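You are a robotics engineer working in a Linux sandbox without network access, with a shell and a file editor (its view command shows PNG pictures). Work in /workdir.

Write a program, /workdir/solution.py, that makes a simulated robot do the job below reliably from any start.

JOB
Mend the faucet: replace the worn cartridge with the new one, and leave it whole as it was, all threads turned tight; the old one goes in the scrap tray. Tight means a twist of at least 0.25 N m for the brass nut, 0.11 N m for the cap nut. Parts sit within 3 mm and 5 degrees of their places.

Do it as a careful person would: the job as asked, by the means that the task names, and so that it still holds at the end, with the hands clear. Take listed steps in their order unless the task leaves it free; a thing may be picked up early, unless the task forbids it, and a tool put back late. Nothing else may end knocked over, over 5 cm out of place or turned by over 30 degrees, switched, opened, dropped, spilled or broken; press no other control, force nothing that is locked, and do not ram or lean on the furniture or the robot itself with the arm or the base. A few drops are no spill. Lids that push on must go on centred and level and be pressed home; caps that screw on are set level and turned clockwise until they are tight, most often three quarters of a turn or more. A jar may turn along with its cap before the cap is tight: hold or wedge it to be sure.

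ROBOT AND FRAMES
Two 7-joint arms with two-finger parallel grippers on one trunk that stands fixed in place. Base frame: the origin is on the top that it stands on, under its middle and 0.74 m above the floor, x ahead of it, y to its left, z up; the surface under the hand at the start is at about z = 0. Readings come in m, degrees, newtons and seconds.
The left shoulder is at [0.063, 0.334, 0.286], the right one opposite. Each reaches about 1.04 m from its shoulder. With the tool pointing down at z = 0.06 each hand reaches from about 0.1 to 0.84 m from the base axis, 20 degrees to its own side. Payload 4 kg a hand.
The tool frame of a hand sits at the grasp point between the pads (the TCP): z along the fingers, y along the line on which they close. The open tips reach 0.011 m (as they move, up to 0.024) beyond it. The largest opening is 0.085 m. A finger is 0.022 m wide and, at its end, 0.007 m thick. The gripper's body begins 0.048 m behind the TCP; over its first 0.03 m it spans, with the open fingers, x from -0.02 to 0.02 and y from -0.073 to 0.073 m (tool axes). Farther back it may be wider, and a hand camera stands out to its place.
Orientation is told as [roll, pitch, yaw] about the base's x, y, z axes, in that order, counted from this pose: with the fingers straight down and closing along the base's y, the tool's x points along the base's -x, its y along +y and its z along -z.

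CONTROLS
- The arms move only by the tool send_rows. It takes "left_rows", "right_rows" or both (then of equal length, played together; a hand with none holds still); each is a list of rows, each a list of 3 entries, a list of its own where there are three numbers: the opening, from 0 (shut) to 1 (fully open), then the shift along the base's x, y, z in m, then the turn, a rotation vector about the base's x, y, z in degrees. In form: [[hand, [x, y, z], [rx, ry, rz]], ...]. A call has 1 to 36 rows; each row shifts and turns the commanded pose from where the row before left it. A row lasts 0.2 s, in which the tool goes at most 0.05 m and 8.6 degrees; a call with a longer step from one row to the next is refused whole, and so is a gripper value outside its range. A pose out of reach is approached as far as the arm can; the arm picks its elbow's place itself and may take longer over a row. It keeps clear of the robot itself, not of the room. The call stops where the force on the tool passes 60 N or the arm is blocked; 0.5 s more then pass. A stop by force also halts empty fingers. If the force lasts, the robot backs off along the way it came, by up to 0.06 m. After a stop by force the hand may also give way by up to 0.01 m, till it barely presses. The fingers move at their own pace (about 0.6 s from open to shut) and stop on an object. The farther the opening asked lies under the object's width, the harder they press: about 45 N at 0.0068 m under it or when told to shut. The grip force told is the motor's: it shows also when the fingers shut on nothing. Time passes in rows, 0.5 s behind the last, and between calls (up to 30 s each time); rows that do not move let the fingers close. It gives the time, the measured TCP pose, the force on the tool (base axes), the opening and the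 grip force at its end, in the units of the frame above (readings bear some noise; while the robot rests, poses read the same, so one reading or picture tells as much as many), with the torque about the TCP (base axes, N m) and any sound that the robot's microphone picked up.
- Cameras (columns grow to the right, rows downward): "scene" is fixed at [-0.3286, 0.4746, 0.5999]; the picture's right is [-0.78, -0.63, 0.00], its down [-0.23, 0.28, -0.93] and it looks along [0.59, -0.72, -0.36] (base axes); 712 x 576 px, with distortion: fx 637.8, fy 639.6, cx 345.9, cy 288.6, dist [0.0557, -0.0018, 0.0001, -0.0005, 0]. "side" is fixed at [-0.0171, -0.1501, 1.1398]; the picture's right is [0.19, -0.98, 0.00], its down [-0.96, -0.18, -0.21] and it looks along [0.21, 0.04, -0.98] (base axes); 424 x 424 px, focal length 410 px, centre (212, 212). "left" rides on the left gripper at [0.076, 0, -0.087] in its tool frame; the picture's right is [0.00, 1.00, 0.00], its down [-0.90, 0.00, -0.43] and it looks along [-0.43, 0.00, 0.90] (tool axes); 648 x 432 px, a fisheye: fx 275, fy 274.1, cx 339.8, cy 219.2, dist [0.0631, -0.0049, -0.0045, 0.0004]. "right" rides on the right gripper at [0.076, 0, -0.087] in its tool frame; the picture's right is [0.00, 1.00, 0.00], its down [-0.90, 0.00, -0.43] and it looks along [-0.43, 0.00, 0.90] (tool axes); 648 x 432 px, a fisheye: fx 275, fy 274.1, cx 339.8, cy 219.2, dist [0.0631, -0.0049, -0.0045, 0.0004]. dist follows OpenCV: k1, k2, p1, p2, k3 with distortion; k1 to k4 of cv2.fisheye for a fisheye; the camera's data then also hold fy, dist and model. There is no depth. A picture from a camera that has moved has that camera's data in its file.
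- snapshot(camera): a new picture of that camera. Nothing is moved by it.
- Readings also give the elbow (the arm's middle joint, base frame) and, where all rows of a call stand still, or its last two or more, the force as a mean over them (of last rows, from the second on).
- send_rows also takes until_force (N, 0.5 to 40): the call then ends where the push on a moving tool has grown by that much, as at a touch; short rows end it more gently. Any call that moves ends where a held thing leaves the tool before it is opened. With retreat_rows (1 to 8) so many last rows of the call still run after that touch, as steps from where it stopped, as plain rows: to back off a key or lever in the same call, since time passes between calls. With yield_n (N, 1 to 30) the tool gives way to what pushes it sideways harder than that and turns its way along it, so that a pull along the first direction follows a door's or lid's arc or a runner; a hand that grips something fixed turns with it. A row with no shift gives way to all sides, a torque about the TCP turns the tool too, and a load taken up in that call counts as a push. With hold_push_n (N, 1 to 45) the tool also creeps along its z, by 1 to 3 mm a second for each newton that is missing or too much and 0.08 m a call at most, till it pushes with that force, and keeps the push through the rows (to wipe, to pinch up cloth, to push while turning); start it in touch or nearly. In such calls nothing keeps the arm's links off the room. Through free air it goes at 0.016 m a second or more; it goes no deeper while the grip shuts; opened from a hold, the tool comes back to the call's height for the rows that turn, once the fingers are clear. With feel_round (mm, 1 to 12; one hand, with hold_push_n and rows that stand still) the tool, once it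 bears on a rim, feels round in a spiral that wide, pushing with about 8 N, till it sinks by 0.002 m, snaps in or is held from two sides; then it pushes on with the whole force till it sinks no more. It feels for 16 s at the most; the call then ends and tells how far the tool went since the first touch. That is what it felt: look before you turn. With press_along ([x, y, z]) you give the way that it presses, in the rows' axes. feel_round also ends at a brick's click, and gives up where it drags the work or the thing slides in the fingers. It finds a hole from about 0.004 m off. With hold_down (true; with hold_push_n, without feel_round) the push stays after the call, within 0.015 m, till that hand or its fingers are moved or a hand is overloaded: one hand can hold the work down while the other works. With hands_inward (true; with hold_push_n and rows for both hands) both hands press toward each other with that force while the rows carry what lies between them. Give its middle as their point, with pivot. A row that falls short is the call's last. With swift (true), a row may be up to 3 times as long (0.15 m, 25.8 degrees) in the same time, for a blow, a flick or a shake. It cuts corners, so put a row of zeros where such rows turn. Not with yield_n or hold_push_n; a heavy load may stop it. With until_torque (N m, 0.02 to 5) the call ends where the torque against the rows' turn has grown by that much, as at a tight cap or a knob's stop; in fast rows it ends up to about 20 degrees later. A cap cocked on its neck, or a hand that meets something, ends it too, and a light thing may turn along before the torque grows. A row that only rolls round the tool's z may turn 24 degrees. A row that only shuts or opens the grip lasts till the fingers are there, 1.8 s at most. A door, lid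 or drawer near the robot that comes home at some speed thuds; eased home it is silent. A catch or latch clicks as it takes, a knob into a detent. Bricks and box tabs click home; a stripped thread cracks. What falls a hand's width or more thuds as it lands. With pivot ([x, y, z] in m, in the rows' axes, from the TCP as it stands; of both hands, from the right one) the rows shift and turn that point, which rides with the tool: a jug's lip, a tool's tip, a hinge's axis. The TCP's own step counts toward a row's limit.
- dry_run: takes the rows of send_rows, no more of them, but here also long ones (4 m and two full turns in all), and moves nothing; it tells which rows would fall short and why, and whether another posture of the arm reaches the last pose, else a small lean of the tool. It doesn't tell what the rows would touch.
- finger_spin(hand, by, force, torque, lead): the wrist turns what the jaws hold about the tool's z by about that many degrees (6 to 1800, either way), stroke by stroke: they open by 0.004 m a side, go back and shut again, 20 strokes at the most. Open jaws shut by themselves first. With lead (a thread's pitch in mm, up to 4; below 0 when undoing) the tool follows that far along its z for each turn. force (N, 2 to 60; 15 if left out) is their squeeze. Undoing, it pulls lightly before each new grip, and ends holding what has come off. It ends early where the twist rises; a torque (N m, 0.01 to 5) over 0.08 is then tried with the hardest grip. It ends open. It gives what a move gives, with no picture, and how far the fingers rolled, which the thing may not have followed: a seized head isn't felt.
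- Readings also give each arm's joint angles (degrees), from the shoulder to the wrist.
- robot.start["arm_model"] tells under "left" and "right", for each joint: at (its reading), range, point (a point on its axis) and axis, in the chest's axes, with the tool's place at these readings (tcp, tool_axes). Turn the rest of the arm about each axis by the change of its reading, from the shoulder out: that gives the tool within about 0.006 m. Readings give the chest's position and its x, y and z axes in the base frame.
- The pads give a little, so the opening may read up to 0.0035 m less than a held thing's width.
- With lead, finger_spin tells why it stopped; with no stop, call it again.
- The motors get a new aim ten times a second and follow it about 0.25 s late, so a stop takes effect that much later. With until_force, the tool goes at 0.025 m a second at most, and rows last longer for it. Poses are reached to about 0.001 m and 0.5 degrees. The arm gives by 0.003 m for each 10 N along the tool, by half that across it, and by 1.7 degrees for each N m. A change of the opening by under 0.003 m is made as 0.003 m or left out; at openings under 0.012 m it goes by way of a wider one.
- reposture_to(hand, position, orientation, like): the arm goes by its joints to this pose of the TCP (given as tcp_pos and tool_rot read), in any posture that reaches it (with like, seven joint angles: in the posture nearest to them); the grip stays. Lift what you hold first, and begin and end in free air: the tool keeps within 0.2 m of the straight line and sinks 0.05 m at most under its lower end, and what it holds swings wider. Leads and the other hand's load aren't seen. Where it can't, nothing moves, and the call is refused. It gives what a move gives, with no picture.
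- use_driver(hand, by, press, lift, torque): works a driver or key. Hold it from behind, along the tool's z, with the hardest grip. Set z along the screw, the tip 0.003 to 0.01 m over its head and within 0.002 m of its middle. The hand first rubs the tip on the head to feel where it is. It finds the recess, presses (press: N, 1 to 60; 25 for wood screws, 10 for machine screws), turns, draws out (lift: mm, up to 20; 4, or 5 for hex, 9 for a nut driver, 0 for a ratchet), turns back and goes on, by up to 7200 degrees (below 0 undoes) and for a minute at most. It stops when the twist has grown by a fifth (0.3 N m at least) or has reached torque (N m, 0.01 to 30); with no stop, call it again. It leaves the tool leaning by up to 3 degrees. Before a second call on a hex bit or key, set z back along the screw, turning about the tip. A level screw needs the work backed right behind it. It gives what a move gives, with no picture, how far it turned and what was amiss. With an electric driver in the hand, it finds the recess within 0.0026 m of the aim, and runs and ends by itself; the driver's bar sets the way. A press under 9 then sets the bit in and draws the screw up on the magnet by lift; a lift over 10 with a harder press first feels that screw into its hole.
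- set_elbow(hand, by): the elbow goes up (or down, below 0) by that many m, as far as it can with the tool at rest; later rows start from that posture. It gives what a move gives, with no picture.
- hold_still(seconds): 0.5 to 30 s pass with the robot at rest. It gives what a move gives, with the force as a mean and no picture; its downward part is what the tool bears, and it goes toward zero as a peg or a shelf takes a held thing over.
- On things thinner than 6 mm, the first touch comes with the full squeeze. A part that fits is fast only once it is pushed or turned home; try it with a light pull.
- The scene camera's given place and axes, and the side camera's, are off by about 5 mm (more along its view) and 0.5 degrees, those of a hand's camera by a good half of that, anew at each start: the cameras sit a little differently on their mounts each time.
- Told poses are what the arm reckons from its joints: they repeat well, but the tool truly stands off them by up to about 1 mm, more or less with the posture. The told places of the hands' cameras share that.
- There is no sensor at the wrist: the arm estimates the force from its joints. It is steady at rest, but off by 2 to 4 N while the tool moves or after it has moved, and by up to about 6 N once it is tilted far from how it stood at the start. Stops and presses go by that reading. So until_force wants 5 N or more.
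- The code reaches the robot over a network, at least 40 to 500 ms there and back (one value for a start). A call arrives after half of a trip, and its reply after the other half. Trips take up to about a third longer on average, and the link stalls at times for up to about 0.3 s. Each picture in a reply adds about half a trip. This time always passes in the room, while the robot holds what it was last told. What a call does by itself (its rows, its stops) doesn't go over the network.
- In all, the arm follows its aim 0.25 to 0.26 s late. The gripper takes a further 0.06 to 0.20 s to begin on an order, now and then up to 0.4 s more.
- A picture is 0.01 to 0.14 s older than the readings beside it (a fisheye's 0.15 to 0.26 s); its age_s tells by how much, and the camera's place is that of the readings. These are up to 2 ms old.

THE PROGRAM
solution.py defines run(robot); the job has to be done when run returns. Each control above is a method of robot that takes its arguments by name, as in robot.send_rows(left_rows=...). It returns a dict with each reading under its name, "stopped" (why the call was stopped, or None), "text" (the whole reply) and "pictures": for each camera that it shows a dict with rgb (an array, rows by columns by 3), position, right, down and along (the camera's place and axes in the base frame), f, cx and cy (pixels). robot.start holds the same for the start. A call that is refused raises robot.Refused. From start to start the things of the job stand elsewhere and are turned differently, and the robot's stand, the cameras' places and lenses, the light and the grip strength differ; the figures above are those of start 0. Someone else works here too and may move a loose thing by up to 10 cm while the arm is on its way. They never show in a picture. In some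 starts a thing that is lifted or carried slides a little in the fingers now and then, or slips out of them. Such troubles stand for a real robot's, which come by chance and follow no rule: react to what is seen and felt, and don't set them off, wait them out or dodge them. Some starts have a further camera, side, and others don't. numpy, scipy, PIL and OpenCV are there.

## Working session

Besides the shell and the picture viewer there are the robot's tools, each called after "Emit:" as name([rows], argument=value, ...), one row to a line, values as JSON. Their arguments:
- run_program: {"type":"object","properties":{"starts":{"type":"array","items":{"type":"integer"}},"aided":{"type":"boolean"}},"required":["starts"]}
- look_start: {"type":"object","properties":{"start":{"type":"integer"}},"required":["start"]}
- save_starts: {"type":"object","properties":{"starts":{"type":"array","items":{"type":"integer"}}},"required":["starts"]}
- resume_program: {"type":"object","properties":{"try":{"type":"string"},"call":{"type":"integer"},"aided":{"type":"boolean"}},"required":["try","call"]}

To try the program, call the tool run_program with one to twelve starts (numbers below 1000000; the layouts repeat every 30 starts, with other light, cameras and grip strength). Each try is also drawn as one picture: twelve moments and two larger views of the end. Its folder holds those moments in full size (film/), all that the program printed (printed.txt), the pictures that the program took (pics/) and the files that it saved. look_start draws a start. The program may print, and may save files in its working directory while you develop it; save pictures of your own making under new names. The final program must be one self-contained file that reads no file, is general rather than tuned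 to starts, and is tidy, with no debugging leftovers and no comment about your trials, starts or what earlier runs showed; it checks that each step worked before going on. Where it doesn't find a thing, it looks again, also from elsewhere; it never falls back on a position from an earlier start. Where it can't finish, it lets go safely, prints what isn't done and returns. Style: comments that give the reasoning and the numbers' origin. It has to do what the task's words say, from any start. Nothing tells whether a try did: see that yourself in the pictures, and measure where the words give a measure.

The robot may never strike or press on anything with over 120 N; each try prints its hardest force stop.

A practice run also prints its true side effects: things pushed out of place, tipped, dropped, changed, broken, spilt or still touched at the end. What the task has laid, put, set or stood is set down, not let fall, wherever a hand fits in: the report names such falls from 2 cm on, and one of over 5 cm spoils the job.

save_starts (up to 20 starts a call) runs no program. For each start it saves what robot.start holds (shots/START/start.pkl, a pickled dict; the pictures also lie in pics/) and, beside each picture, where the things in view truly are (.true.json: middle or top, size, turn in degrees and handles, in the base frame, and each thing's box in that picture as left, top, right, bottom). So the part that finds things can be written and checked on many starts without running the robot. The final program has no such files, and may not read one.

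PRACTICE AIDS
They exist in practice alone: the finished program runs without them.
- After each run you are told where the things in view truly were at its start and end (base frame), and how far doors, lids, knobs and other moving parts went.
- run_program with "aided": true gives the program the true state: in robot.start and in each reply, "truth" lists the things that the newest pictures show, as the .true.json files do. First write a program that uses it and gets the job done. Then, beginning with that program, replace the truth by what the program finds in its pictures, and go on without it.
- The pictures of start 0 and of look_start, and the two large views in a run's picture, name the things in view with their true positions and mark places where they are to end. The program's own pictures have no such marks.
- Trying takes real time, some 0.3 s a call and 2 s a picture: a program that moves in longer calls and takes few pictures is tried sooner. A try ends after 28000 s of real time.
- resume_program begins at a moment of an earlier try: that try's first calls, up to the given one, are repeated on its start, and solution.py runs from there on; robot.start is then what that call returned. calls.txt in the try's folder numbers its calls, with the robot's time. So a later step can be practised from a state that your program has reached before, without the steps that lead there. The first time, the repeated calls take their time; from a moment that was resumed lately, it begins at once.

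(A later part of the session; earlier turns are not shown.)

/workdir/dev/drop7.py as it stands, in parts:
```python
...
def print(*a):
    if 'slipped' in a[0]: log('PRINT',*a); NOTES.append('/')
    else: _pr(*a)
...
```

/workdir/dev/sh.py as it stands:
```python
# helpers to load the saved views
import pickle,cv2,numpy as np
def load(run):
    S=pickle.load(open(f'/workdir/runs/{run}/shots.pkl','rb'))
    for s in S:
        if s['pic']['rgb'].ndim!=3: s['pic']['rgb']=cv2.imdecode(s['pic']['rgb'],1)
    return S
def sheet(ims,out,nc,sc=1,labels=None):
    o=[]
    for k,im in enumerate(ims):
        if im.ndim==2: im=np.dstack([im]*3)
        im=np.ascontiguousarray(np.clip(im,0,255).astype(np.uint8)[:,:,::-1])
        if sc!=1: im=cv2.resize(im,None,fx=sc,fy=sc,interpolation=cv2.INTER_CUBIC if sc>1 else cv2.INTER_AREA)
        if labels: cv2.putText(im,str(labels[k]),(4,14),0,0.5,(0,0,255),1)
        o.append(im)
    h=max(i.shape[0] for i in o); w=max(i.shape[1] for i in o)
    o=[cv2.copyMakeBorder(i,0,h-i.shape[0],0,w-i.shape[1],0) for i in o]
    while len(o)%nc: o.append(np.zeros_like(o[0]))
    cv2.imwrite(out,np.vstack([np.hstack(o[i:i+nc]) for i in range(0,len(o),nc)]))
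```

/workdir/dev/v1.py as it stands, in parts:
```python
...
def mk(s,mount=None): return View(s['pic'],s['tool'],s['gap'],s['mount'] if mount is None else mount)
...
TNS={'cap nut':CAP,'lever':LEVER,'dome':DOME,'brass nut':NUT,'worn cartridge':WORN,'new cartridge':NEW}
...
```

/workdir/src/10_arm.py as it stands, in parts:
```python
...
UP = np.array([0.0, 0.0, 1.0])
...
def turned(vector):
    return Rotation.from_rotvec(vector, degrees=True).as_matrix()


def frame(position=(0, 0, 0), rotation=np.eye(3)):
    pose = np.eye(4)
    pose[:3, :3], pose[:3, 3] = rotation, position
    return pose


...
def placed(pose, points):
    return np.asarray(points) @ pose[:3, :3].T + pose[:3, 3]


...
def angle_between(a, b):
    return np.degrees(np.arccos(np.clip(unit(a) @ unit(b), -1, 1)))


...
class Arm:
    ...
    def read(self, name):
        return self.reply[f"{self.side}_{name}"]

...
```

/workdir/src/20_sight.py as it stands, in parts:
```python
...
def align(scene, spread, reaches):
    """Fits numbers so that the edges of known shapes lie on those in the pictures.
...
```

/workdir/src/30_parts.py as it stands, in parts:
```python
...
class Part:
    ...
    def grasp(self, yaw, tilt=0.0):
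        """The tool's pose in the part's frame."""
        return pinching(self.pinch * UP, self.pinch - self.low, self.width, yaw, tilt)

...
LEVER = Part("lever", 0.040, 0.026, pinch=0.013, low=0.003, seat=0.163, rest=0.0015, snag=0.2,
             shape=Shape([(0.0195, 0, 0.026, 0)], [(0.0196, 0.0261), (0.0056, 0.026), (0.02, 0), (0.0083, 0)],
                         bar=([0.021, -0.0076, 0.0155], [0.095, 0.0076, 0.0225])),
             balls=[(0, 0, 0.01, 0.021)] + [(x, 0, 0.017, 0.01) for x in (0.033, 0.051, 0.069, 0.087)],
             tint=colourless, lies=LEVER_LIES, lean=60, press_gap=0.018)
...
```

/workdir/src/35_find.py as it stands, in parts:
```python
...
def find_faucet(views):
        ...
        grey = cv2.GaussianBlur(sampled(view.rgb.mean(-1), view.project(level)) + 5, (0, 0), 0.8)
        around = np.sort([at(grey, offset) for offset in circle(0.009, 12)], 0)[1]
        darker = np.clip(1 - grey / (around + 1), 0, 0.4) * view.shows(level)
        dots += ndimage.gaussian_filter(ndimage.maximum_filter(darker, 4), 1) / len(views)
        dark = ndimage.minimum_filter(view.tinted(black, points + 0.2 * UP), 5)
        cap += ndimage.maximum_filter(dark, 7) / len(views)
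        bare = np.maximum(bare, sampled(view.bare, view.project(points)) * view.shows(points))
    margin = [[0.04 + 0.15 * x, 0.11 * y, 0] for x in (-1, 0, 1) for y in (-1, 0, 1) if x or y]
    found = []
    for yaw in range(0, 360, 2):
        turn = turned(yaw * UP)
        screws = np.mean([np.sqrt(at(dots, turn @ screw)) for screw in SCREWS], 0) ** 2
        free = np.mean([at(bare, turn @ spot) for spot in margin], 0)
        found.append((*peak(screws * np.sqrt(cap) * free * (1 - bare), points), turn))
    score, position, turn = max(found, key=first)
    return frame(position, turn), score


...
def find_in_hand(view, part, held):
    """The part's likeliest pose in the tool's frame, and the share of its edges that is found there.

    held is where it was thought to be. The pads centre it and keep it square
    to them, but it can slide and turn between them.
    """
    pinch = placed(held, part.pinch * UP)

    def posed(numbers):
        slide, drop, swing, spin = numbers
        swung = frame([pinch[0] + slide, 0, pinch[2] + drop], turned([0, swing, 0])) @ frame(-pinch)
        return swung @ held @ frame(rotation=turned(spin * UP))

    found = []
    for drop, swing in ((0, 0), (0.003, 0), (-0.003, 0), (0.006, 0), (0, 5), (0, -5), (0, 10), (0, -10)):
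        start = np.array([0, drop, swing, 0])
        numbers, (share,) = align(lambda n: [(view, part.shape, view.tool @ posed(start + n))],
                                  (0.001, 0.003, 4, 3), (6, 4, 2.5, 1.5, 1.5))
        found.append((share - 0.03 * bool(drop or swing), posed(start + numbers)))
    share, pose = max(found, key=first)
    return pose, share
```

```bash
cd /workdir && cat dev/v1.py; nproc; grep -n "def find_in_hand" src/*.py; diff -r src bak/src_032 && echo src-same; grep -n "def align" -A36 solution.py; grep -n "^CAP = " -B3 -A12 solution.py
```

```text
import sys,time,glob; sys.path.insert(0,'/workdir/dev')
from sh import *
for f in sorted(glob.glob('/workdir/src/[0-4]*.py')): exec(compile(open(f).read(),f,'exec'))
np.set_printoptions(precision=2,suppress=True,linewidth=170)
def mk(s,mount=None): return View(s['pic'],s['tool'],s['gap'],s['mount'] if mount is None else mount)
def truth(s,name):
    for t in s['truth'] or []:
        if t['name']==name: return t
def crop(view,entries,size=70,sc=4,centre=None,gain=1):
    pts=[view.project(placed(pose,shape.edges(view,pose)[0])) for shape,pose in entries]
    c=np.round(np.vstack(pts).mean(0) if centre is None else centre).astype(int)
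    M=np.array([[sc,0,(size-c[0])*sc],[0,sc,(size-c[1])*sc]],float)
    im=np.clip(cv2.warpAffine(view.rgb,M,(int(2*size*sc),int(2*size*sc)),flags=cv2.INTER_CUBIC)*gain,0,255).astype(np.uint8)
    for P in pts:
        for p in P: cv2.circle(im,tuple(np.round((M@[*p,1])*8).astype(int)),6,(255,0,255),-1,cv2.LINE_AA,3)
    return im
import re,ast
TNS={'cap nut':CAP,'lever':LEVER,'dome':DOME,'brass nut':NUT,'worn cartridge':WORN,'new cartridge':NEW}
def drops(runs):
    """(run, part name, truth dict, [shot indices])"""
    out=[]
    for d in runs:
        L=open(f'/workdir/runs/{d}/log.txt').read().splitlines(); last=None
        for i,l in enumerate(L):
            s=l.strip()
            if s.startswith('SHOT'): last=int(s.split()[1])
            if s.startswith('DROP'):
                name=re.match(r'DROP (.*?) \d',s)[1]; t=ast.literal_eval(s[s.index('{'):]); ks=[last]
                for m in L[i+1:]:
                    m=m.strip()
                    if m.startswith('SHOT'): ks.append(int(m.split()[1]))
                    if m.startswith('TAKE') or len(ks)>=3: break
                out.append((d,name,t,ks))
    return out
R15=[f'015_start{n}' for n in (0,2,3,5,7,8,9,11,12,13,17,19)]
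2
src/35_find.py:200:def find_in_hand(view, part, held):
src-same
609:def align(scene, spread, reaches):
610-    """Fits numbers so that the edges of known shapes lie on those in the pictures.
611-
612-    scene(numbers) lists (view, shape, pose); the numbers are expected within
613-    spread of 0. Edges are sought within each of the reaches (pixels) in turn.
614-    Returns the numbers and, for each entry of the scene, the share of its edges that was found.
615-    """
616-    spread = np.array(spread, float)
617-    scaled = np.zeros(len(spread))
618-    for reach in reaches:
619-        entries = scene(scaled * spread)
620-        edges = [shape.edges(view, pose) for view, shape, pose in entries]
621-
622-        def pixels(numbers, slide=0.0):
623-            return np.vstack([view.project(placed(pose, points + slide * ways))
624-                              for (view, _, pose), (points, ways) in zip(scene(numbers * spread), edges)])
625-
626-        here = pixels(scaled)
627-        normals = unit((pixels(scaled, 1e-4) - here)[:, ::-1] * [1, -1])
628-        cuts = np.cumsum([len(points) for points, _ in edges])[:-1]
629-        offsets, clear = np.hstack([view.edge_offsets(p, n, reach) for (view, _, _), p, n
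630-                                    in zip(entries, np.split(here, cuts), np.split(normals, cuts))])
631-        shown = np.hstack([view.shows(placed(pose, points)) for (view, _, pose), (points, _) in zip(entries, edges)])
632-        clear *= shown
633-        slopes = np.stack([((pixels(scaled + 1e-3 * one) - here) * normals).sum(1) / 1e-3
634-                           for one in np.eye(len(spread))], 1)
635-        step = np.zeros(len(spread))
636-        for leeway in reach * np.array([1, 0.6, 0.4, 0.3, 0.25, 0.25]):
637-            weights = clear / (1 + ((offsets - slopes @ step) / leeway) ** 2) ** 2
638-            weighed = slopes.T * weights
639-            step = np.linalg.solve(weighed @ slopes + np.eye(len(spread)), weighed @ offsets - scaled)
640-        scaled = scaled + step
641-    found = clear * (np.abs(offsets - slopes @ step) < 0.8)
642-    # Hidden edges don't count against a shape, unless they are most of it.
643-    shares = [f.sum() / max(s.sum(), len(s) / 2) for f, s in zip(np.split(found, cuts), np.split(shown, cuts))]
644-    return scaled * spread, shares
645-
745-CARTRIDGE_BALLS = [(0, 0, 0.012, 0.018), (0, 0, 0.035, 0.018), (0, 0, 0.055, 0.013), (0, 0, 0.075, 0.007),
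746-                   (0, 0, 0.093, 0.007)]
747-
748:CAP = Part("cap nut", 0.027, 0.015, pinch=0.008, low=0.002, seat=0.189, rest=0.0045, snag=0.2,
749-           shape=Shape([(0.0127, 0, 0.0118, 0), (0.0105, 0, 0.0147, 0)],
750-                       [(0.0106, 0.0148), (0.0127, 0.0119), (0.0132, 0), (0.0034, 0)]),
751-           balls=[(0, 0, 0.005, 0.014)], tint=black, lies=ANY_LIE, lean=40, pitch=0.001, tight=0.11)
752-LEVER = Part("lever", 0.040, 0.026, pinch=0.013, low=0.003, seat=0.163, rest=0.0015, snag=0.2,
753-             shape=Shape([(0.0195, 0, 0.026, 0)], [(0.0196, 0.0261), (0.0056, 0.026), (0.02, 0), (0.0083, 0)],
754-                         bar=([0.021, -0.0076, 0.0155], [0.095, 0.0076, 0.0225])),
755-             balls=[(0, 0, 0.01, 0.021)] + [(x, 0, 0.017, 0.01) for x in (0.033, 0.051, 0.069, 0.087)],
756-             tint=colourless, lies=LEVER_LIES, lean=60, press_gap=0.018)
757-DOME = Part("dome", 0.055, 0.032, pinch=0.012, low=0.004, seat=0.129, rest=0.0013, snag=0.162,
758-            shape=Shape([(0.027, 0, 0.018, 0.023), (0.0245, 0.018, 0.026, 0.02), (0.02, 0.026, 0.031, 0.015)],
759-                        [(0.0274, 0), (0.0245, 0), (0.0133, 0.0322)], flanks=0),
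760-            balls=[(0, 0, 0.008, 0.028)], tint=colourless, lies=ANY_LIE, lean=45, press_gap=0.028)
```

```bash
cd /workdir && cat > dev/t_ih4.py <<'E'
exec(open('/workdir/dev/v1.py').read())
from multiprocessing import Pool
import os,pickle
STARTS=((0, 0), (0.003, 0), (-0.003, 0), (0.006, 0), (0, 5), (0, -5), (0, 10), (0, -10),(0.009,0),(0.012,0),(0.015,0),(-0.006,0))
def num(s): return [float(x) for x in re.findall(r'-?\d+\.?\d*',s)]
def cands(view,part,held):
    pinch = placed(held, part.pinch * UP)
    def posed(numbers):
        slide, drop, swing, spin = numbers
        swung = frame([pinch[0] + slide, 0, pinch[2] + drop], turned([0, swing, 0])) @ frame(-pinch)
        return swung @ held @ frame(rotation=turned(spin * UP))
    out=[]
    for drop,swing in STARTS:
        start = np.array([0, drop, swing, 0])
        numbers, (share,) = align(lambda n: [(view, part.shape, view.tool @ posed(start + n))],(0.001, 0.003, 4, 3), (6, 4, 2.5, 1.5, 1.5))
        w=view.tool@posed(start+numbers)
        out.append((share,(start+numbers)[1]*1e3,(start+numbers)[2],w[2,3]*1e3))
    return out
def one(d):
    try: S=load(d)
    except Exception as e: return []
    out=[]; L=[l.strip() for l in open(f'/workdir/runs/{d}/log.txt')]; k=None
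    for i,s in enumerate(L):
        if s.startswith('SHOT'): k=int(s.split()[1])
        m=re.match(r'(find_in_hand) (.*?) d ',s)
        if not m: continue
        part=TNS[m[2]]; n=num(s); v=mk(S[k])
        pos=np.array(n[7:10])/1e3; yaw=n[10]
        if n[11]>20: continue
        res=np.linalg.inv(v.tool)@frame(pos,turned(yaw*UP))
        tilt=round(angle_between(v.tool[:3,2],-UP)/8)*8
        c=[np.linalg.inv(part.grasp(y,t)) for y in ((0,180,150,210,30,-30) if part is LEVER else (0,)) for t in (tilt,-tilt)]
        held=min(c,key=lambda h:angle_between(h[:3,2],res[:3,2])+(part is LEVER)*angle_between(h[:3,0],res[:3,0]))
        tz=None
        if 'TRUE' in s and np.linalg.norm(np.array(n[12:14])-pos[:2])<0.045 and n[15]<4: tz=n[16]*1e3
        out.append((part.name,d,k,tilt,tz,cands(v,part,held)))
    return out
if __name__=='__main__':
    runs=sorted(d.split('/')[-2] for d in glob.glob('/workdir/runs/*/shots.pkl') if d.split('/')[-2]>='012')
    R=sum(Pool(2).map(one,runs,1),[]); pickle.dump(R,open('/tmp/ih4.pkl','wb')); print(len(R))
E
time OMP_NUM_THREADS=1 OPENBLAS_NUM_THREADS=1 python dev/t_ih4.py
```

```text
912
real	4m9.483s
user	6m36.188s
sys	0m7.864s
```

```bash
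cd /workdir && cat > dev/t_ih5.py <<'E'
import pickle,numpy as np
R=pickle.load(open('/tmp/ih4.pkl','rb'))
def pick(c,idx,pen):
    return max(((c[i][0]-pen(i),i) for i in idx))
old=lambda c:pick(c,range(8),lambda i:0.03*bool(i))
for name,new in (('9,12 same pen',lambda c:pick(c,range(10),lambda i:0.03*bool(i))),('9,12,15,-6 same',lambda c:pick(c,range(12),lambda i:0.03*bool(i)))):
    print('==',name)
    for r in R:
        (so,io),(sn,i)=old(r[5]),new(r[5]); o,n=r[5][io],r[5][i]
        if abs(o[3]-n[3])>1: print(r[0],r[1],r[2],'tilt',r[3],'true z',r[4],'old s %.2f drop %.1f sw %.1f z %.1f'%(so,*o[1:]),'new s %.2f drop %.1f sw %.1f z %.1f'%(sn,*n[1:]))
e=[(abs(r[5][old(r[5])[1]][3]-r[4]),r[0],r[1],r[2],old(r[5])[0]) for r in R if r[4] is not None]
print(len(e),[ (round(x[0],1),)+x[1:4]+(round(x[4],2),) for x in sorted(e)[::-1][:14]])
# margin of the right answer over the best deep false one
m=[]
for r in R:
    s,i=old(r[5]); z=r[5][i][3]
    f=[c[0] for c in r[5][8:10] if abs(c[3]-z)>4]
    if f: m.append((s-max(f)+0.03,r[0],r[1],r[2],s))
print([(round(x[0],2),)+x[1:4]+(round(x[4],2),) for x in sorted(m)[:14]])
E
python dev/t_ih5.py
```

```text
== 9,12 same pen
lever 028_start0 14 tilt 0 true z None old s 0.34 drop 3.1 sw -7.4 z 216.7 new s 0.35 drop 15.0 sw 5.0 z 204.8
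lever 028_start0 15 tilt 0 true z None old s 0.31 drop 4.1 sw -4.0 z 215.6 new s 0.31 drop 8.9 sw -0.3 z 210.8
lever 028_start0 17 tilt 8 true z None old s 0.40 drop 0.6 sw -1.3 z 218.4 new s 0.55 drop 18.0 sw 7.2 z 201.3
lever 028_start0 18 tilt 8 true z None old s 0.40 drop 0.9 sw -0.5 z 218.1 new s 0.55 drop 17.8 sw 7.0 z 201.5
lever 028_start0 19 tilt 8 true z None old s 0.40 drop 0.2 sw -1.6 z 218.4 new s 0.59 drop 17.8 sw 6.8 z 201.1
lever 028_start0 20 tilt 8 true z None old s 0.35 drop 0.2 sw -1.5 z 218.1 new s 0.59 drop 17.8 sw 6.7 z 200.7
lever 028_start5 11 tilt 0 true z 200.0 old s 0.34 drop 2.8 sw -7.0 z 216.8 new s 0.35 drop 7.9 sw -1.7 z 211.5
lever 028_start5 13 tilt 8 true z 202.0 old s 0.50 drop 0.8 sw -6.6 z 216.8 new s 0.57 drop 14.5 sw -3.6 z 203.4
lever 028_start5 14 tilt 16 true z 203.0 old s 0.52 drop 2.6 sw -5.1 z 214.9 new s 0.54 drop 13.5 sw -1.5 z 204.1
lever 028_start5 15 tilt 16 true z 203.0 old s 0.66 drop 9.9 sw -6.3 z 207.9 new s 0.66 drop 14.0 sw -3.8 z 203.7
dome 028_start6 13 tilt 0 true z 208.0 old s 0.28 drop 7.8 sw 0.6 z 213.3 new s 0.63 drop 12.3 sw -1.5 z 208.9
dome 028_start6 14 tilt 0 true z 207.0 old s 0.28 drop 0.7 sw -0.7 z 220.0 new s 0.86 drop 12.6 sw -0.7 z 208.1
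dome 028_start6 15 tilt 0 true z 208.0 old s 0.38 drop 6.3 sw 2.2 z 214.4 new s 0.81 drop 12.0 sw -1.2 z 208.7
brass nut 030_start11 15 tilt 0 true z 209.0 old s 0.46 drop 7.9 sw -6.2 z 213.5 new s 0.68 drop 12.1 sw -0.9 z 209.3
== 9,12,15,-6 same
dome 012_start43 13 tilt 0 true z 227.0 old s 0.65 drop -3.2 sw 3.3 z 224.5 new s 0.72 drop -7.3 sw -0.3 z 228.6
dome 020_start7 695 tilt 0 true z None old s 0.60 drop 1.7 sw 12.2 z 219.6 new s 0.61 drop -4.7 sw 5.3 z 225.7
dome 024_start8 41 tilt 0 true z 228.0 old s 0.49 drop -4.8 sw -4.9 z 225.3 new s 0.74 drop -8.5 sw -1.5 z 229.0
lever 028_start0 14 tilt 0 true z None old s 0.34 drop 3.1 sw -7.4 z 216.7 new s 0.55 drop 18.5 sw -1.4 z 201.3
lever 028_start0 15 tilt 0 true z None old s 0.31 drop 4.1 sw -4.0 z 215.6 new s 0.69 drop 18.1 sw 0.3 z 201.6
lever 028_start0 16 tilt 0 true z None old s 0.35 drop 2.2 sw -11.1 z 217.3 new s 0.69 drop 18.0 sw 0.4 z 201.3
lever 028_start0 17 tilt 8 true z None old s 0.40 drop 0.6 sw -1.3 z 218.4 new s 0.55 drop 18.0 sw 7.2 z 201.3
lever 028_start0 18 tilt 8 true z None old s 0.40 drop 0.9 sw -0.5 z 218.1 new s 0.55 drop 17.8 sw 7.0 z 201.5
lever 028_start0 19 tilt 8 true z None old s 0.40 drop 0.2 sw -1.6 z 218.4 new s 0.59 drop 17.8 sw 6.8 z 201.1
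lever 028_start0 20 tilt 8 true z None old s 0.35 drop 0.2 sw -1.5 z 218.1 new s 0.59 drop 17.8 sw 6.7 z 200.7
lever 028_start5 11 tilt 0 true z 200.0 old s 0.34 drop 2.8 sw -7.0 z 216.8 new s 0.63 drop 18.0 sw -0.1 z 201.4
lever 028_start5 12 tilt 0 true z 200.0 old s 0.45 drop 0.0 sw -10.8 z 218.9 new s 0.61 drop 17.9 sw 0.6 z 200.8
lever 028_start5 13 tilt 8 true z 202.0 old s 0.50 drop 0.8 sw -6.6 z 216.8 new s 0.57 drop 15.7 sw -2.4 z 202.1
lever 028_start5 14 tilt 16 true z 203.0 old s 0.52 drop 2.6 sw -5.1 z 214.9 new s 0.55 drop 13.7 sw -1.4 z 204.0
lever 028_start5 15 tilt 16 true z 203.0 old s 0.66 drop 9.9 sw -6.3 z 207.9 new s 0.66 drop 14.1 sw -3.5 z 203.6
dome 028_start6 13 tilt 0 true z 208.0 old s 0.28 drop 7.8 sw 0.6 z 213.3 new s 0.64 drop 17.3 sw 1.7 z 203.8
dome 028_start6 14 tilt 0 true z 207.0 old s 0.28 drop 0.7 sw -0.7 z 220.0 new s 0.86 drop 12.7 sw -0.6 z 208.0
dome 028_start6 15 tilt 0 true z 208.0 old s 0.38 drop 6.3 sw 2.2 z 214.4 new s 0.81 drop 12.0 sw -1.2 z 208.7
brass nut 030_start11 15 tilt 0 true z 209.0 old s 0.46 drop 7.9 sw -6.2 z 213.5 new s 0.68 drop 12.4 sw -0.9 z 209.0
754 [(np.float64(18.9), 'lever', '028_start5', 12, np.float64(0.45)), (np.float64(16.8), 'lever', '028_start5', 11, np.float64(0.34)), (np.float64(14.8), 'lever', '028_start5', 13, np.float64(0.5)), (np.float64(13.0), 'dome', '028_start6', 14, np.float64(0.28)), (np.float64(11.9), 'lever', '028_start5', 14, np.float64(0.52)), (np.float64(6.4), 'dome', '028_start6', 15, np.float64(0.38)), (np.float64(5.3), 'dome', '028_start6', 13, np.float64(0.28)), (np.float64(5.2), 'lever', '028_start8', 42, np.float64(0.67)), (np.float64(4.9), 'lever', '028_start5', 15, np.float64(0.66)), (np.float64(4.8), 'lever', '014_start70', 11, np.float64(0.45)), (np.float64(4.5), 'brass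 nut', '030_start11', 15, np.float64(0.46)), (np.float64(4.0), 'lever', '030_start121', 42, np.float64(0.7)), (np.float64(3.8), 'lever', '031_start17', 11, np.float64(0.74)), (np.float64(3.6), 'lever', '025_start12', 24, np.float64(0.6))]
[(np.float64(-0.58), 'dome', '028_start6', 14, np.float64(0.28)), (np.float64(-0.43), 'dome', '028_start6', 15, np.float64(0.38)), (np.float64(-0.34), 'dome', '028_start6', 13, np.float64(0.28)), (np.float64(-0.24), 'lever', '028_start0', 20, np.float64(0.35)), (np.float64(-0.22), 'brass nut', '030_start11', 15, np.float64(0.46)), (np.float64(-0.19), 'lever', '028_start0', 19, np.float64(0.4)), (np.float64(-0.15), 'lever', '028_start0', 17, np.float64(0.4)), (np.float64(-0.14), 'lever', '028_start0', 18, np.float64(0.4)), (np.float64(-0.07), 'lever', '028_start5', 13, np.float64(0.5)), (np.float64(-0.02), 'lever', '028_start5', 14, np.float64(0.52)), (np.float64(-0.01), 'lever', '028_start0', 14, np.float64(0.34)), (np.float64(-0.01), 'lever', '028_start5', 11, np.float64(0.34)), (np.float64(-0.0), 'lever', '028_start0', 15, np.float64(0.31)), (np.float64(-0.0), 'lever', '028_start5', 15, np.float64(0.66))]
```

```bash
cd /workdir && for r in 028_start0 028_start5 028_start6; do echo "== $r"; cat runs/$r/printed.txt | cut -c1-600; grep -n "DROP\|SLIDE\|PRINT\|^END" runs/$r/log.txt | cut -c1-150 | head -24; done; grep -n "TAKE_OFF lever" -A22 runs/028_start5/log.txt | cut -c1-200 | head -50; cat dev/drop7.py
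```

```text
== 028_start0
t=261 wall=820 [cap d261 z245] | / | >180(0)z9 | [lev d0 z208] | lever: something is in its way | lever: something is in its way | lever: the right arm was stopped: the pose is out of reach | lever: the right arm was stopped: the pose is out of reach | lever: the right arm was stopped: the pose is out of reach | lever: the right arm was stopped: the pose is out of reach | FAILED lever | CRASH Trouble('the right arm was stopped: the pose is out of reach')
58:  DROP cap nut [261.0, 60.6, 245.0]
60:PRINT cap nut: it slipped out of the fingers
108:   DROP lever [274.7, -199.9, 208.3]
120:PRINT lever: something is in its way
134:PRINT lever: something is in its way
145:PRINT lever: the right arm was stopped: the pose is out of reach
155:PRINT lever: the right arm was stopped: the pose is out of reach
165:PRINT lever: the right arm was stopped: the pose is out of reach
175:PRINT lever: the right arm was stopped: the pose is out of reach
242:END cap nut TRUE [0.275, -0.2] yaw -25.0 tilt 0 z [0.221, 0.236]
243:END lever TRUE [0.275, -0.162] yaw -90.0 tilt 0 z [0.163, 0.189]
244:END dome TRUE [0.275, -0.2] yaw -90.0 tilt 0 z [0.129, 0.161]
245:END brass nut 
246:END worn cartridge 
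247:END new cartridge TRUE [0.089, -0.229] yaw 107.0 tilt 0 z [0.0, 0.1]
== 028_start5
t=769 wall=2521 [lev d0 z208] | lever: something is in its way | lever: something is in its way | lever: something is in its way | lever: something is in its way | [dom d365 z245] | / | >0(0)z9 | [bra d454 z192] | / | >0(0)z9 | [wor d0 z186] | / | >0(0)z120 | [dom d380 z217] | / | dome: it is nowhere to be seen | FAILED dome
74:   DROP lever [324.6, 99.8, 208.3]
86:PRINT lever: something is in its way
98:PRINT lever: something is in its way
110:PRINT lever: something is in its way
121:PRINT lever: something is in its way
149:  DROP dome [489.0, -226.4, 245.0]
151:PRINT dome: it slipped out of the fingers
203:  DROP brass nut [470.1, -330.1, 192.5]
205:PRINT brass nut: it slipped out of the fingers
234:   DROP worn cartridge [324.6, 99.8, 186.4]
236:PRINT worn cartridge: it slipped out of the fingers
366:   DROP dome [491.5, -241.5, 217.4]
368:PRINT dome: it slipped out of the fingers
505:PRINT dome: it is nowhere to be seen
511:END cap nut TRUE [0.451, -0.08] yaw -55.0 tilt 0 z [0.0, 0.015]
512:END lever TRUE [0.43, 0.027] yaw -90.0 tilt 0 z [0.0, 0.026]
513:END dome TRUE [0.385, -0.232] yaw -31.0 tilt 128 z [-0.01, 0.068]
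514:END brass nut TRUE [0.325, 0.1] yaw -42.0 tilt 0 z [0.13, 0.148]
515:END worn cartridge TRUE [0.326, -0.148] yaw -108.0 tilt 0 z [0.004, 0.104]
516:END new cartridge TRUE [0.325, 0.1] yaw 161.0 tilt 0 z [0.098, 0.198]
== 028_start6
t=1445 wall=4501 [dom d0 z160] | dome: something is in its way | dome: something is in its way | [bra d364 z245] | / | >180(0)z9 | T90 | T0 | [dom d247 z134] | / | >180(180)z23 | T90 | T180 | T90 | T180 | T90 | T0 | [lev d183 z245] | / | >90(90)z20 | T90 | T0 | CRASH RuntimeError('wall guard')
94:   DROP dome [225.0, -100.8, 159.6]
106:PRINT dome: something is in its way
119:PRINT dome: something is in its way
249:   DROP brass nut [364.3, -436.7, 245.2]
251:PRINT brass nut: it slipped out of the fingers
398:   DROP dome [470.3, -129.6, 134.4]
400:PRINT dome: it slipped out of the fingers
654:   DROP lever [349.6, -234.4, 245.2]
656:PRINT lever: it slipped out of the fingers
829:END cap nut TRUE [0.36, -0.165] yaw -67.0 tilt 0 z [0.0, 0.015]
830:END lever TRUE [0.226, -0.062] yaw -92.0 tilt 0 z [0.164, 0.19]
831:END dome TRUE [0.225, -0.1] yaw -68.0 tilt 0 z [0.129, 0.161]
832:END brass nut TRUE [0.225, -0.1] yaw 44.0 tilt 0 z [0.13, 0.148]
833:END worn cartridge TRUE [0.268, -0.291] yaw -142.0 tilt 0 z [0.004, 0.104]
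834:END new cartridge TRUE [0.225, -0.1] yaw -21.0 tilt 0 z [0.098, 0.198]
68:  TAKE_OFF lever
69-   t 150.1 [450.2, -79.6, 245.1] e [0.1, 0.3, 0.1] [0.0, 0.8, -9.1] F [-0.2, 0.5, -0.4] Tz -0.14 op 0.0601 g 0.0 j [40, 24, 11, 87, -6, 70, 143] 
70-   t 153.1 [325.4, 100.4, 244.9] e [0.8, 0.6, -0.1] [0.2, -0.1, -90.3] F [-0.6, 0.8, -0.7] Tz -0.03 op 0.0601 g 0.0 j [75, 31, 27, 79, -14, 73, 43] 
71-   CLOSE_ON lever
72-    t 156.3 [325.4, 100.0, 188.1] e [0.8, 0.2, -0.2] [0.1, -0.1, -90.2] F [0.5, 0.6, -0.3] Tz 0.21 op 0.0601 g 0.1 j [74, 34, 25, 85, -15, 64, 44] 
73-    t 157.6 [324.9, 100.0, 188.2] e [0.3, 0.2, -0.1] [0.1, -0.1, -90.2] F [-1.0, 0.6, 0.2] Tz 0.19 op 0.04 g 42.9 j [74, 34, 25, 85, -15, 64, 44] 
74-   DROP lever [324.6, 99.8, 208.3]
75-   t 162.4 [325.0, 100.3, 208.3] e [0.0, 0.0, 0.0] [0.1, -0.1, -90.2] F [0.7, 0.7, 0.4] Tz 0.07 op 0.04 g 42.7 j [74, 32, 26, 83, -14, 68, 43] 
76-   t 163.3 [325.0, 100.3, 208.3] e [0.4, 0.5, -0.0] [0.1, -0.1, -90.2] F [0.7, 0.7, 0.4] Tz 0.07 op 0.04 g 42.4 j [74, 32, 26, 83, -14, 68, 43] 
77- CARRY
78-  t 164.5 [324.9, 99.3, 244.7] e [0.3, -0.6, -0.3] [0.1, -0.2, -90.2] F [0.8, 0.8, -2.4] Tz 0.02 op 0.04 g 42.9 j [75, 30, 27, 80, -14, 73, 43] 
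79-  t 167.4 [459.8, -250.7, 244.8] e [-0.2, -0.7, -0.2] [-0.1, 0.0, -135.3] F [-0.4, -0.8, -1.7] Tz 0.07 op 0.04 g 42.3 j [43, 20, 43, 99, -15, 67, 49] 
80-  SHOT 11
81-  find_in_hand lever d [-2.2, 0.0, 2.8] [0.0, -7.0, -0.3] share 0.34 [456.8, -253.1, 216.8] yaw 45.1 tilt 7.0 TRUE [0.487, -0.224] yaw -135.0 tilt 1 z [0.2, 0.228] (0.5s)
82- PUT_DOWN
83-  t 170.2 [460.5, -250.0, 65.1] e [0.5, -0.0, -0.2] [-0.1, 0.0, -135.2] F [0.5, -0.4, -1.7] Tz -0.03 op 0.04 g 42.7 j [34, 37, 34, 113, -32, 39, 64] 
84-  t 172.4 [460.3, -249.9, 43.4] e [0.3, 0.1, 24.1] [-0.1, -0.1, -135.2] F [-0.9, 0.0, 0.2] Tz 0.28 op 0.04 g 42.8 j [32, 39, 31, 114, -34, 36, 66] r8: TOUCH
85-  t 173.6 [460.2, -249.8, 43.3] e [0.2, 0.2, 24.0] [-0.1, 0.0, -135.2] F [-1.4, 0.7, 0.6] Tz 0.11 op 0.04 g 42.4 j [32, 39, 31, 114, -34, 36, 66] r3: TOUCH
86-PRINT lever: something is in its way
87-LET_GO
88- CARRY
89-  t 175.9 [459.9, -250.3, 246.0] e [-0.1, -0.3, 1.0] [-0.1, -0.1, -135.2] F [-0.8, 0.1, -2.8] Tz -0.1 op 0.04 g 41.9 j [43, 20, 43, 99, -15, 67, 49] 
90-  t 177.3 [460.1, -250.3, 245.0] e [0.1, -0.3, -0.4] [-0.1, 0.0, -135.2] F [-0.8, -0.1, -3.0] Tz -0.17 op 0.04 g 43.2 j [33, 18, 29, 99, -10, 66, 44] 

# ======== forced slips at a random row of a carry, all through the normal job ========
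RNG=np.random.default_rng(1); STATE=dict(off=0,left=None); P_CRAMP=0.25; P_DROP={'remove':0.3,'scrap':0.9,'fit':0.45}
_play0=Arm._play
def _play(s,poses,**o):
    job=JOBS[0] if JOBS else None
    if s.holding and not STATE['off'] and not o and STATE['left'] is not None and len(poses)>2:
        k=STATE['left']; STATE['left']-=len(poses)-1
        if k<len(poses)-1:
            STATE['left']=None; part=(poses+[poses[-1]]*3)[:k+3][:36]; g=s.gap/WIDEST; w=(s.holding+0.008)/WIDEST
            rows=[[w if k<=i else g,(q-p)[:3,3].tolist(),turn_between(p,q).tolist()] for i,(p,q) in enumerate(zip([s.aim]+part,part))]
            log('DROP',job.part.name,mm(poses[k][:3,3]))
            NOTES.append('[%s d%.0f z%.0f]'%(job.part.name[:3],1e3*level_distance(poses[k],job.bench.faucet),1e3*poses[k][2,3]))
            s.robot.send_rows(right_rows=rows); r=s.robot.send_rows(right_rows=[[w,[0,0,0],[0,0,0]]]*3)
            s.reply=r; s.aim=s.pose; s.gap=w*WIDEST; s.holding=None; tr(r); STATE['cramp']=RNG.random()<P_CRAMP
            raise Lost("it slipped out of the fingers")
    return _play0(s,poses,**o)
Arm._play=_play
def quiet(name):
    f=getattr(Job,name)
    def g(s,*a,**k):
        STATE['off']+=1
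        try: return f(s,*a,**k)
        finally: STATE['off']-=1
    setattr(Job,name,g)
for n in ('turn_over','unscrew','screw_on','press_home','let_go'): quiet(n)
_search=Job.search
def search(s,part,last):
    r=_search(s,part,last); t=TRUTH.get(TN[part],{})
    NOTES.append('>%.0f(%s)z%.0f'%(angle_between(r[:3,2],UP),t.get('tilt'),1e3*placed(r,part.waist)[2])); return r
Job.search=search
_to=Job.turn_over
def turn_over(s,part):
    if STATE.get('cramp') and not (part is WORN and s.is_scrapped(part)):
        STATE['cramp']=False; raise Cramped('forced')
    _to(s,part); NOTES.append('T%.0f'%angle_between(s.bench.places[part][:3,2],UP))
Job.turn_over=turn_over
_do=Job.draw_out
def draw_out(s,part):
    log('DRAW_OUT',part.name,pstr(s.bench.places[part]),tstr(part)); DEPTH[0]+=1
    try: _do(s,part)
    finally: DEPTH[0]-=1
    s.eye.look(); log('DRAWN',tstr(part)); NOTES.append('D')
Job.draw_out=draw_out
wrap(Arm,'drag'); wrap(Job,'best_guess')
wrap(Bench,'newest',lambda r,b,v,bf,p,ref:(p.name,'%.2f'%r[0],mm(r[1]),tstr(p)))
wrap(Bench,'missed',lambda r,*a:([p.name for p in r],))
wrap(Bench,'way_out',lambda r,*a:(mm(r),))
_pr=print
def print(*a):
    if 'slipped' in a[0]: log('PRINT',*a); NOTES.append('/')
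    else: _pr(*a)
def _run(robot):
    global RNG
    job=Job(robot); job.survey(); RNG=np.random.default_rng(int(abs(job.bench.faucet[0,3])*1e7))
    steps=[('remove',job.remove,p) for p in (CAP,LEVER,DOME,NUT)]+[('scrap',job.scrap,WORN)]+[('fit',job.fit,p) for p in (NEW,NUT,DOME,LEVER,CAP)]
    for kind,step,part in steps:
        STATE['left']=int(RNG.integers(1,26)) if RNG.random()<P_DROP[kind] else None
        try: job.persist(step,part)
        except Trouble as e:
            NOTES.append('FAILED '+part.name); STATE['left']=None; log('FAILED',part.name,tstr(part)); job.let_go()
            if kind=='fit': break
            if job.bench.on_faucet(job.bench.places[part]): job.bench.places[part]=frame([2,2,0])
    job.let_go()
WALL[1]=5200
```

```bash
cd /workdir && python - <<'E'
p='src/35_find.py'; s=open(p).read()
old='''    found = []
    for drop, swing in ((0, 0), (0.003, 0), (-0.003, 0), (0.006, 0), (0, 5), (0, -5), (0, 10), (0, -10)):
        start = np.array([0, drop, swing, 0])
'''
new='''    # A fit reaches some 3 mm or 5 degrees from its start, and a part can slide till the pads are at its top.
    drops = [0.003 * k for k in range(-2, 7) if 0.003 * k < part.height - part.low]
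    found = []
    for drop, swing in [(drop, 0) for drop in drops] + [(0, swing) for swing in (-10, -5, 5, 10)]:
        start = np.array([0, drop, swing, 0])
'''
assert old in s; s=s.replace(old,new)
old='''        found.append((share - 0.03 * bool(drop or swing), posed(start + numbers)))
'''
new='''        doubt = 0.03 * bool(drop or swing) + 2 * abs(drop)  # of two equal fits, the smaller move is the likelier
        found.append((share - doubt, posed(start + numbers)))
'''
assert old in s; s=s.replace(old,new); open(p,'w').write(s)
E
cat > dev/t_ih6.py <<'E'
exec(open('/workdir/dev/v1.py').read())
from multiprocessing import Pool
import os,pickle
def num(s): return [float(x) for x in re.findall(r'-?\d+\.?\d*',s)]
def one(d):
    try: S=load(d)
    except Exception as e: return []
    out=[]; L=[l.strip() for l in open(f'/workdir/runs/{d}/log.txt')]; k=None
    for i,s in enumerate(L):
        if s.startswith('SHOT'): k=int(s.split()[1])
        m=re.match(r'(find_in_hand) (.*?) d ',s)
        if not m: continue
        part=TNS[m[2]]; n=num(s); v=mk(S[k])
        pos=np.array(n[7:10])/1e3; yaw=n[10]
        if n[11]>20: continue
        res=np.linalg.inv(v.tool)@frame(pos,turned(yaw*UP))
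        tilt=round(angle_between(v.tool[:3,2],-UP)/8)*8
        c=[np.linalg.inv(part.grasp(y,t)) for y in ((0,180,150,210,30,-30) if part is LEVER else (0,)) for t in (tilt,-tilt)]
        held=min(c,key=lambda h:angle_between(h[:3,2],res[:3,2])+(part is LEVER)*angle_between(h[:3,0],res[:3,0]))
        p,sc=find_in_hand(v,part,held); w=v.tool@p
        out.append((d,k,sc,w[2,3]*1e3,angle_between(w[:3,2],UP)))
    return out
if __name__=='__main__':
    runs=sorted(d.split('/')[-2] for d in glob.glob('/workdir/runs/*/shots.pkl') if d.split('/')[-2]>='012')
    N={(r[0],r[1]):r[2:] for r in sum(Pool(2).map(one,runs,1),[])}
    R=pickle.load(open('/tmp/ih4.pkl','rb')); eo=[];en=[]
    for r in R:
        so,i=max((r[5][i][0]-0.03*bool(i),i) for i in range(8)); o=r[5][i]; n=N[r[1],r[2]]
        if r[4] is not None: eo.append(abs(o[3]-r[4])); en.append(abs(n[1]-r[4]))
        if abs(o[3]-n[1])>1: print(r[0],r[1],r[2],'true z',r[4],'old s %.2f z %.1f'%(so,o[3]),'new s %.2f z %.1f tilt %.1f'%n)
    print('old',np.percentile(eo,[50,90,99,100]),'new',np.percentile(en,[50,90,99,100]))
E
time OMP_NUM_THREADS=1 OPENBLAS_NUM_THREADS=1 python dev/t_ih6.py
```

```text
dome 012_start43 13 true z 227.0 old s 0.65 z 224.5 new s 0.71 z 228.6 tilt 0.2
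worn cartridge 014_start66 17 true z 172.0 old s 0.53 z 169.6 new s 0.52 z 172.3 tilt 0.2
dome 015_start19 23 true z 220.0 old s 0.64 z 217.8 new s 0.63 z 222.0 tilt 2.0
dome 024_start8 41 true z 228.0 old s 0.49 z 225.3 new s 0.73 z 229.0 tilt 1.3
lever 028_start0 14 true z None old s 0.34 z 216.7 new s 0.52 z 201.3 tilt 1.3
lever 028_start0 15 true z None old s 0.31 z 215.6 new s 0.66 z 201.6 tilt 0.4
lever 028_start0 16 true z None old s 0.35 z 217.3 new s 0.66 z 201.3 tilt 0.4
lever 028_start0 17 true z None old s 0.40 z 218.4 new s 0.53 z 201.3 tilt 10.2
lever 028_start0 18 true z None old s 0.40 z 218.1 new s 0.52 z 201.5 tilt 10.0
lever 028_start0 19 true z None old s 0.40 z 218.4 new s 0.56 z 201.1 tilt 8.6
lever 028_start0 20 true z None old s 0.35 z 218.1 new s 0.57 z 200.7 tilt 7.1
lever 028_start5 11 true z 200.0 old s 0.34 z 216.8 new s 0.61 z 201.3 tilt 0.1
lever 028_start5 12 true z 200.0 old s 0.45 z 218.9 new s 0.58 z 200.8 tilt 0.6
lever 028_start5 13 true z 202.0 old s 0.50 z 216.8 new s 0.56 z 198.1 tilt 3.7
lever 028_start5 14 true z 203.0 old s 0.52 z 214.9 new s 0.55 z 203.2 tilt 2.4
dome 028_start6 13 true z 208.0 old s 0.28 z 213.3 new s 0.61 z 203.8 tilt 1.6
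dome 028_start6 14 true z 207.0 old s 0.28 z 220.0 new s 0.84 z 208.1 tilt 0.6
dome 028_start6 15 true z 208.0 old s 0.38 z 214.4 new s 0.78 z 208.7 tilt 1.1
brass nut 030_start11 15 true z 209.0 old s 0.46 z 213.5 new s 0.65 z 209.0 tilt 0.9
old [ 0.49  1.48  5.02 18.87] new [0.49 1.41 3.48 5.16]
real	4m20.976s
user	6m56.745s
sys	0m9.122s
```

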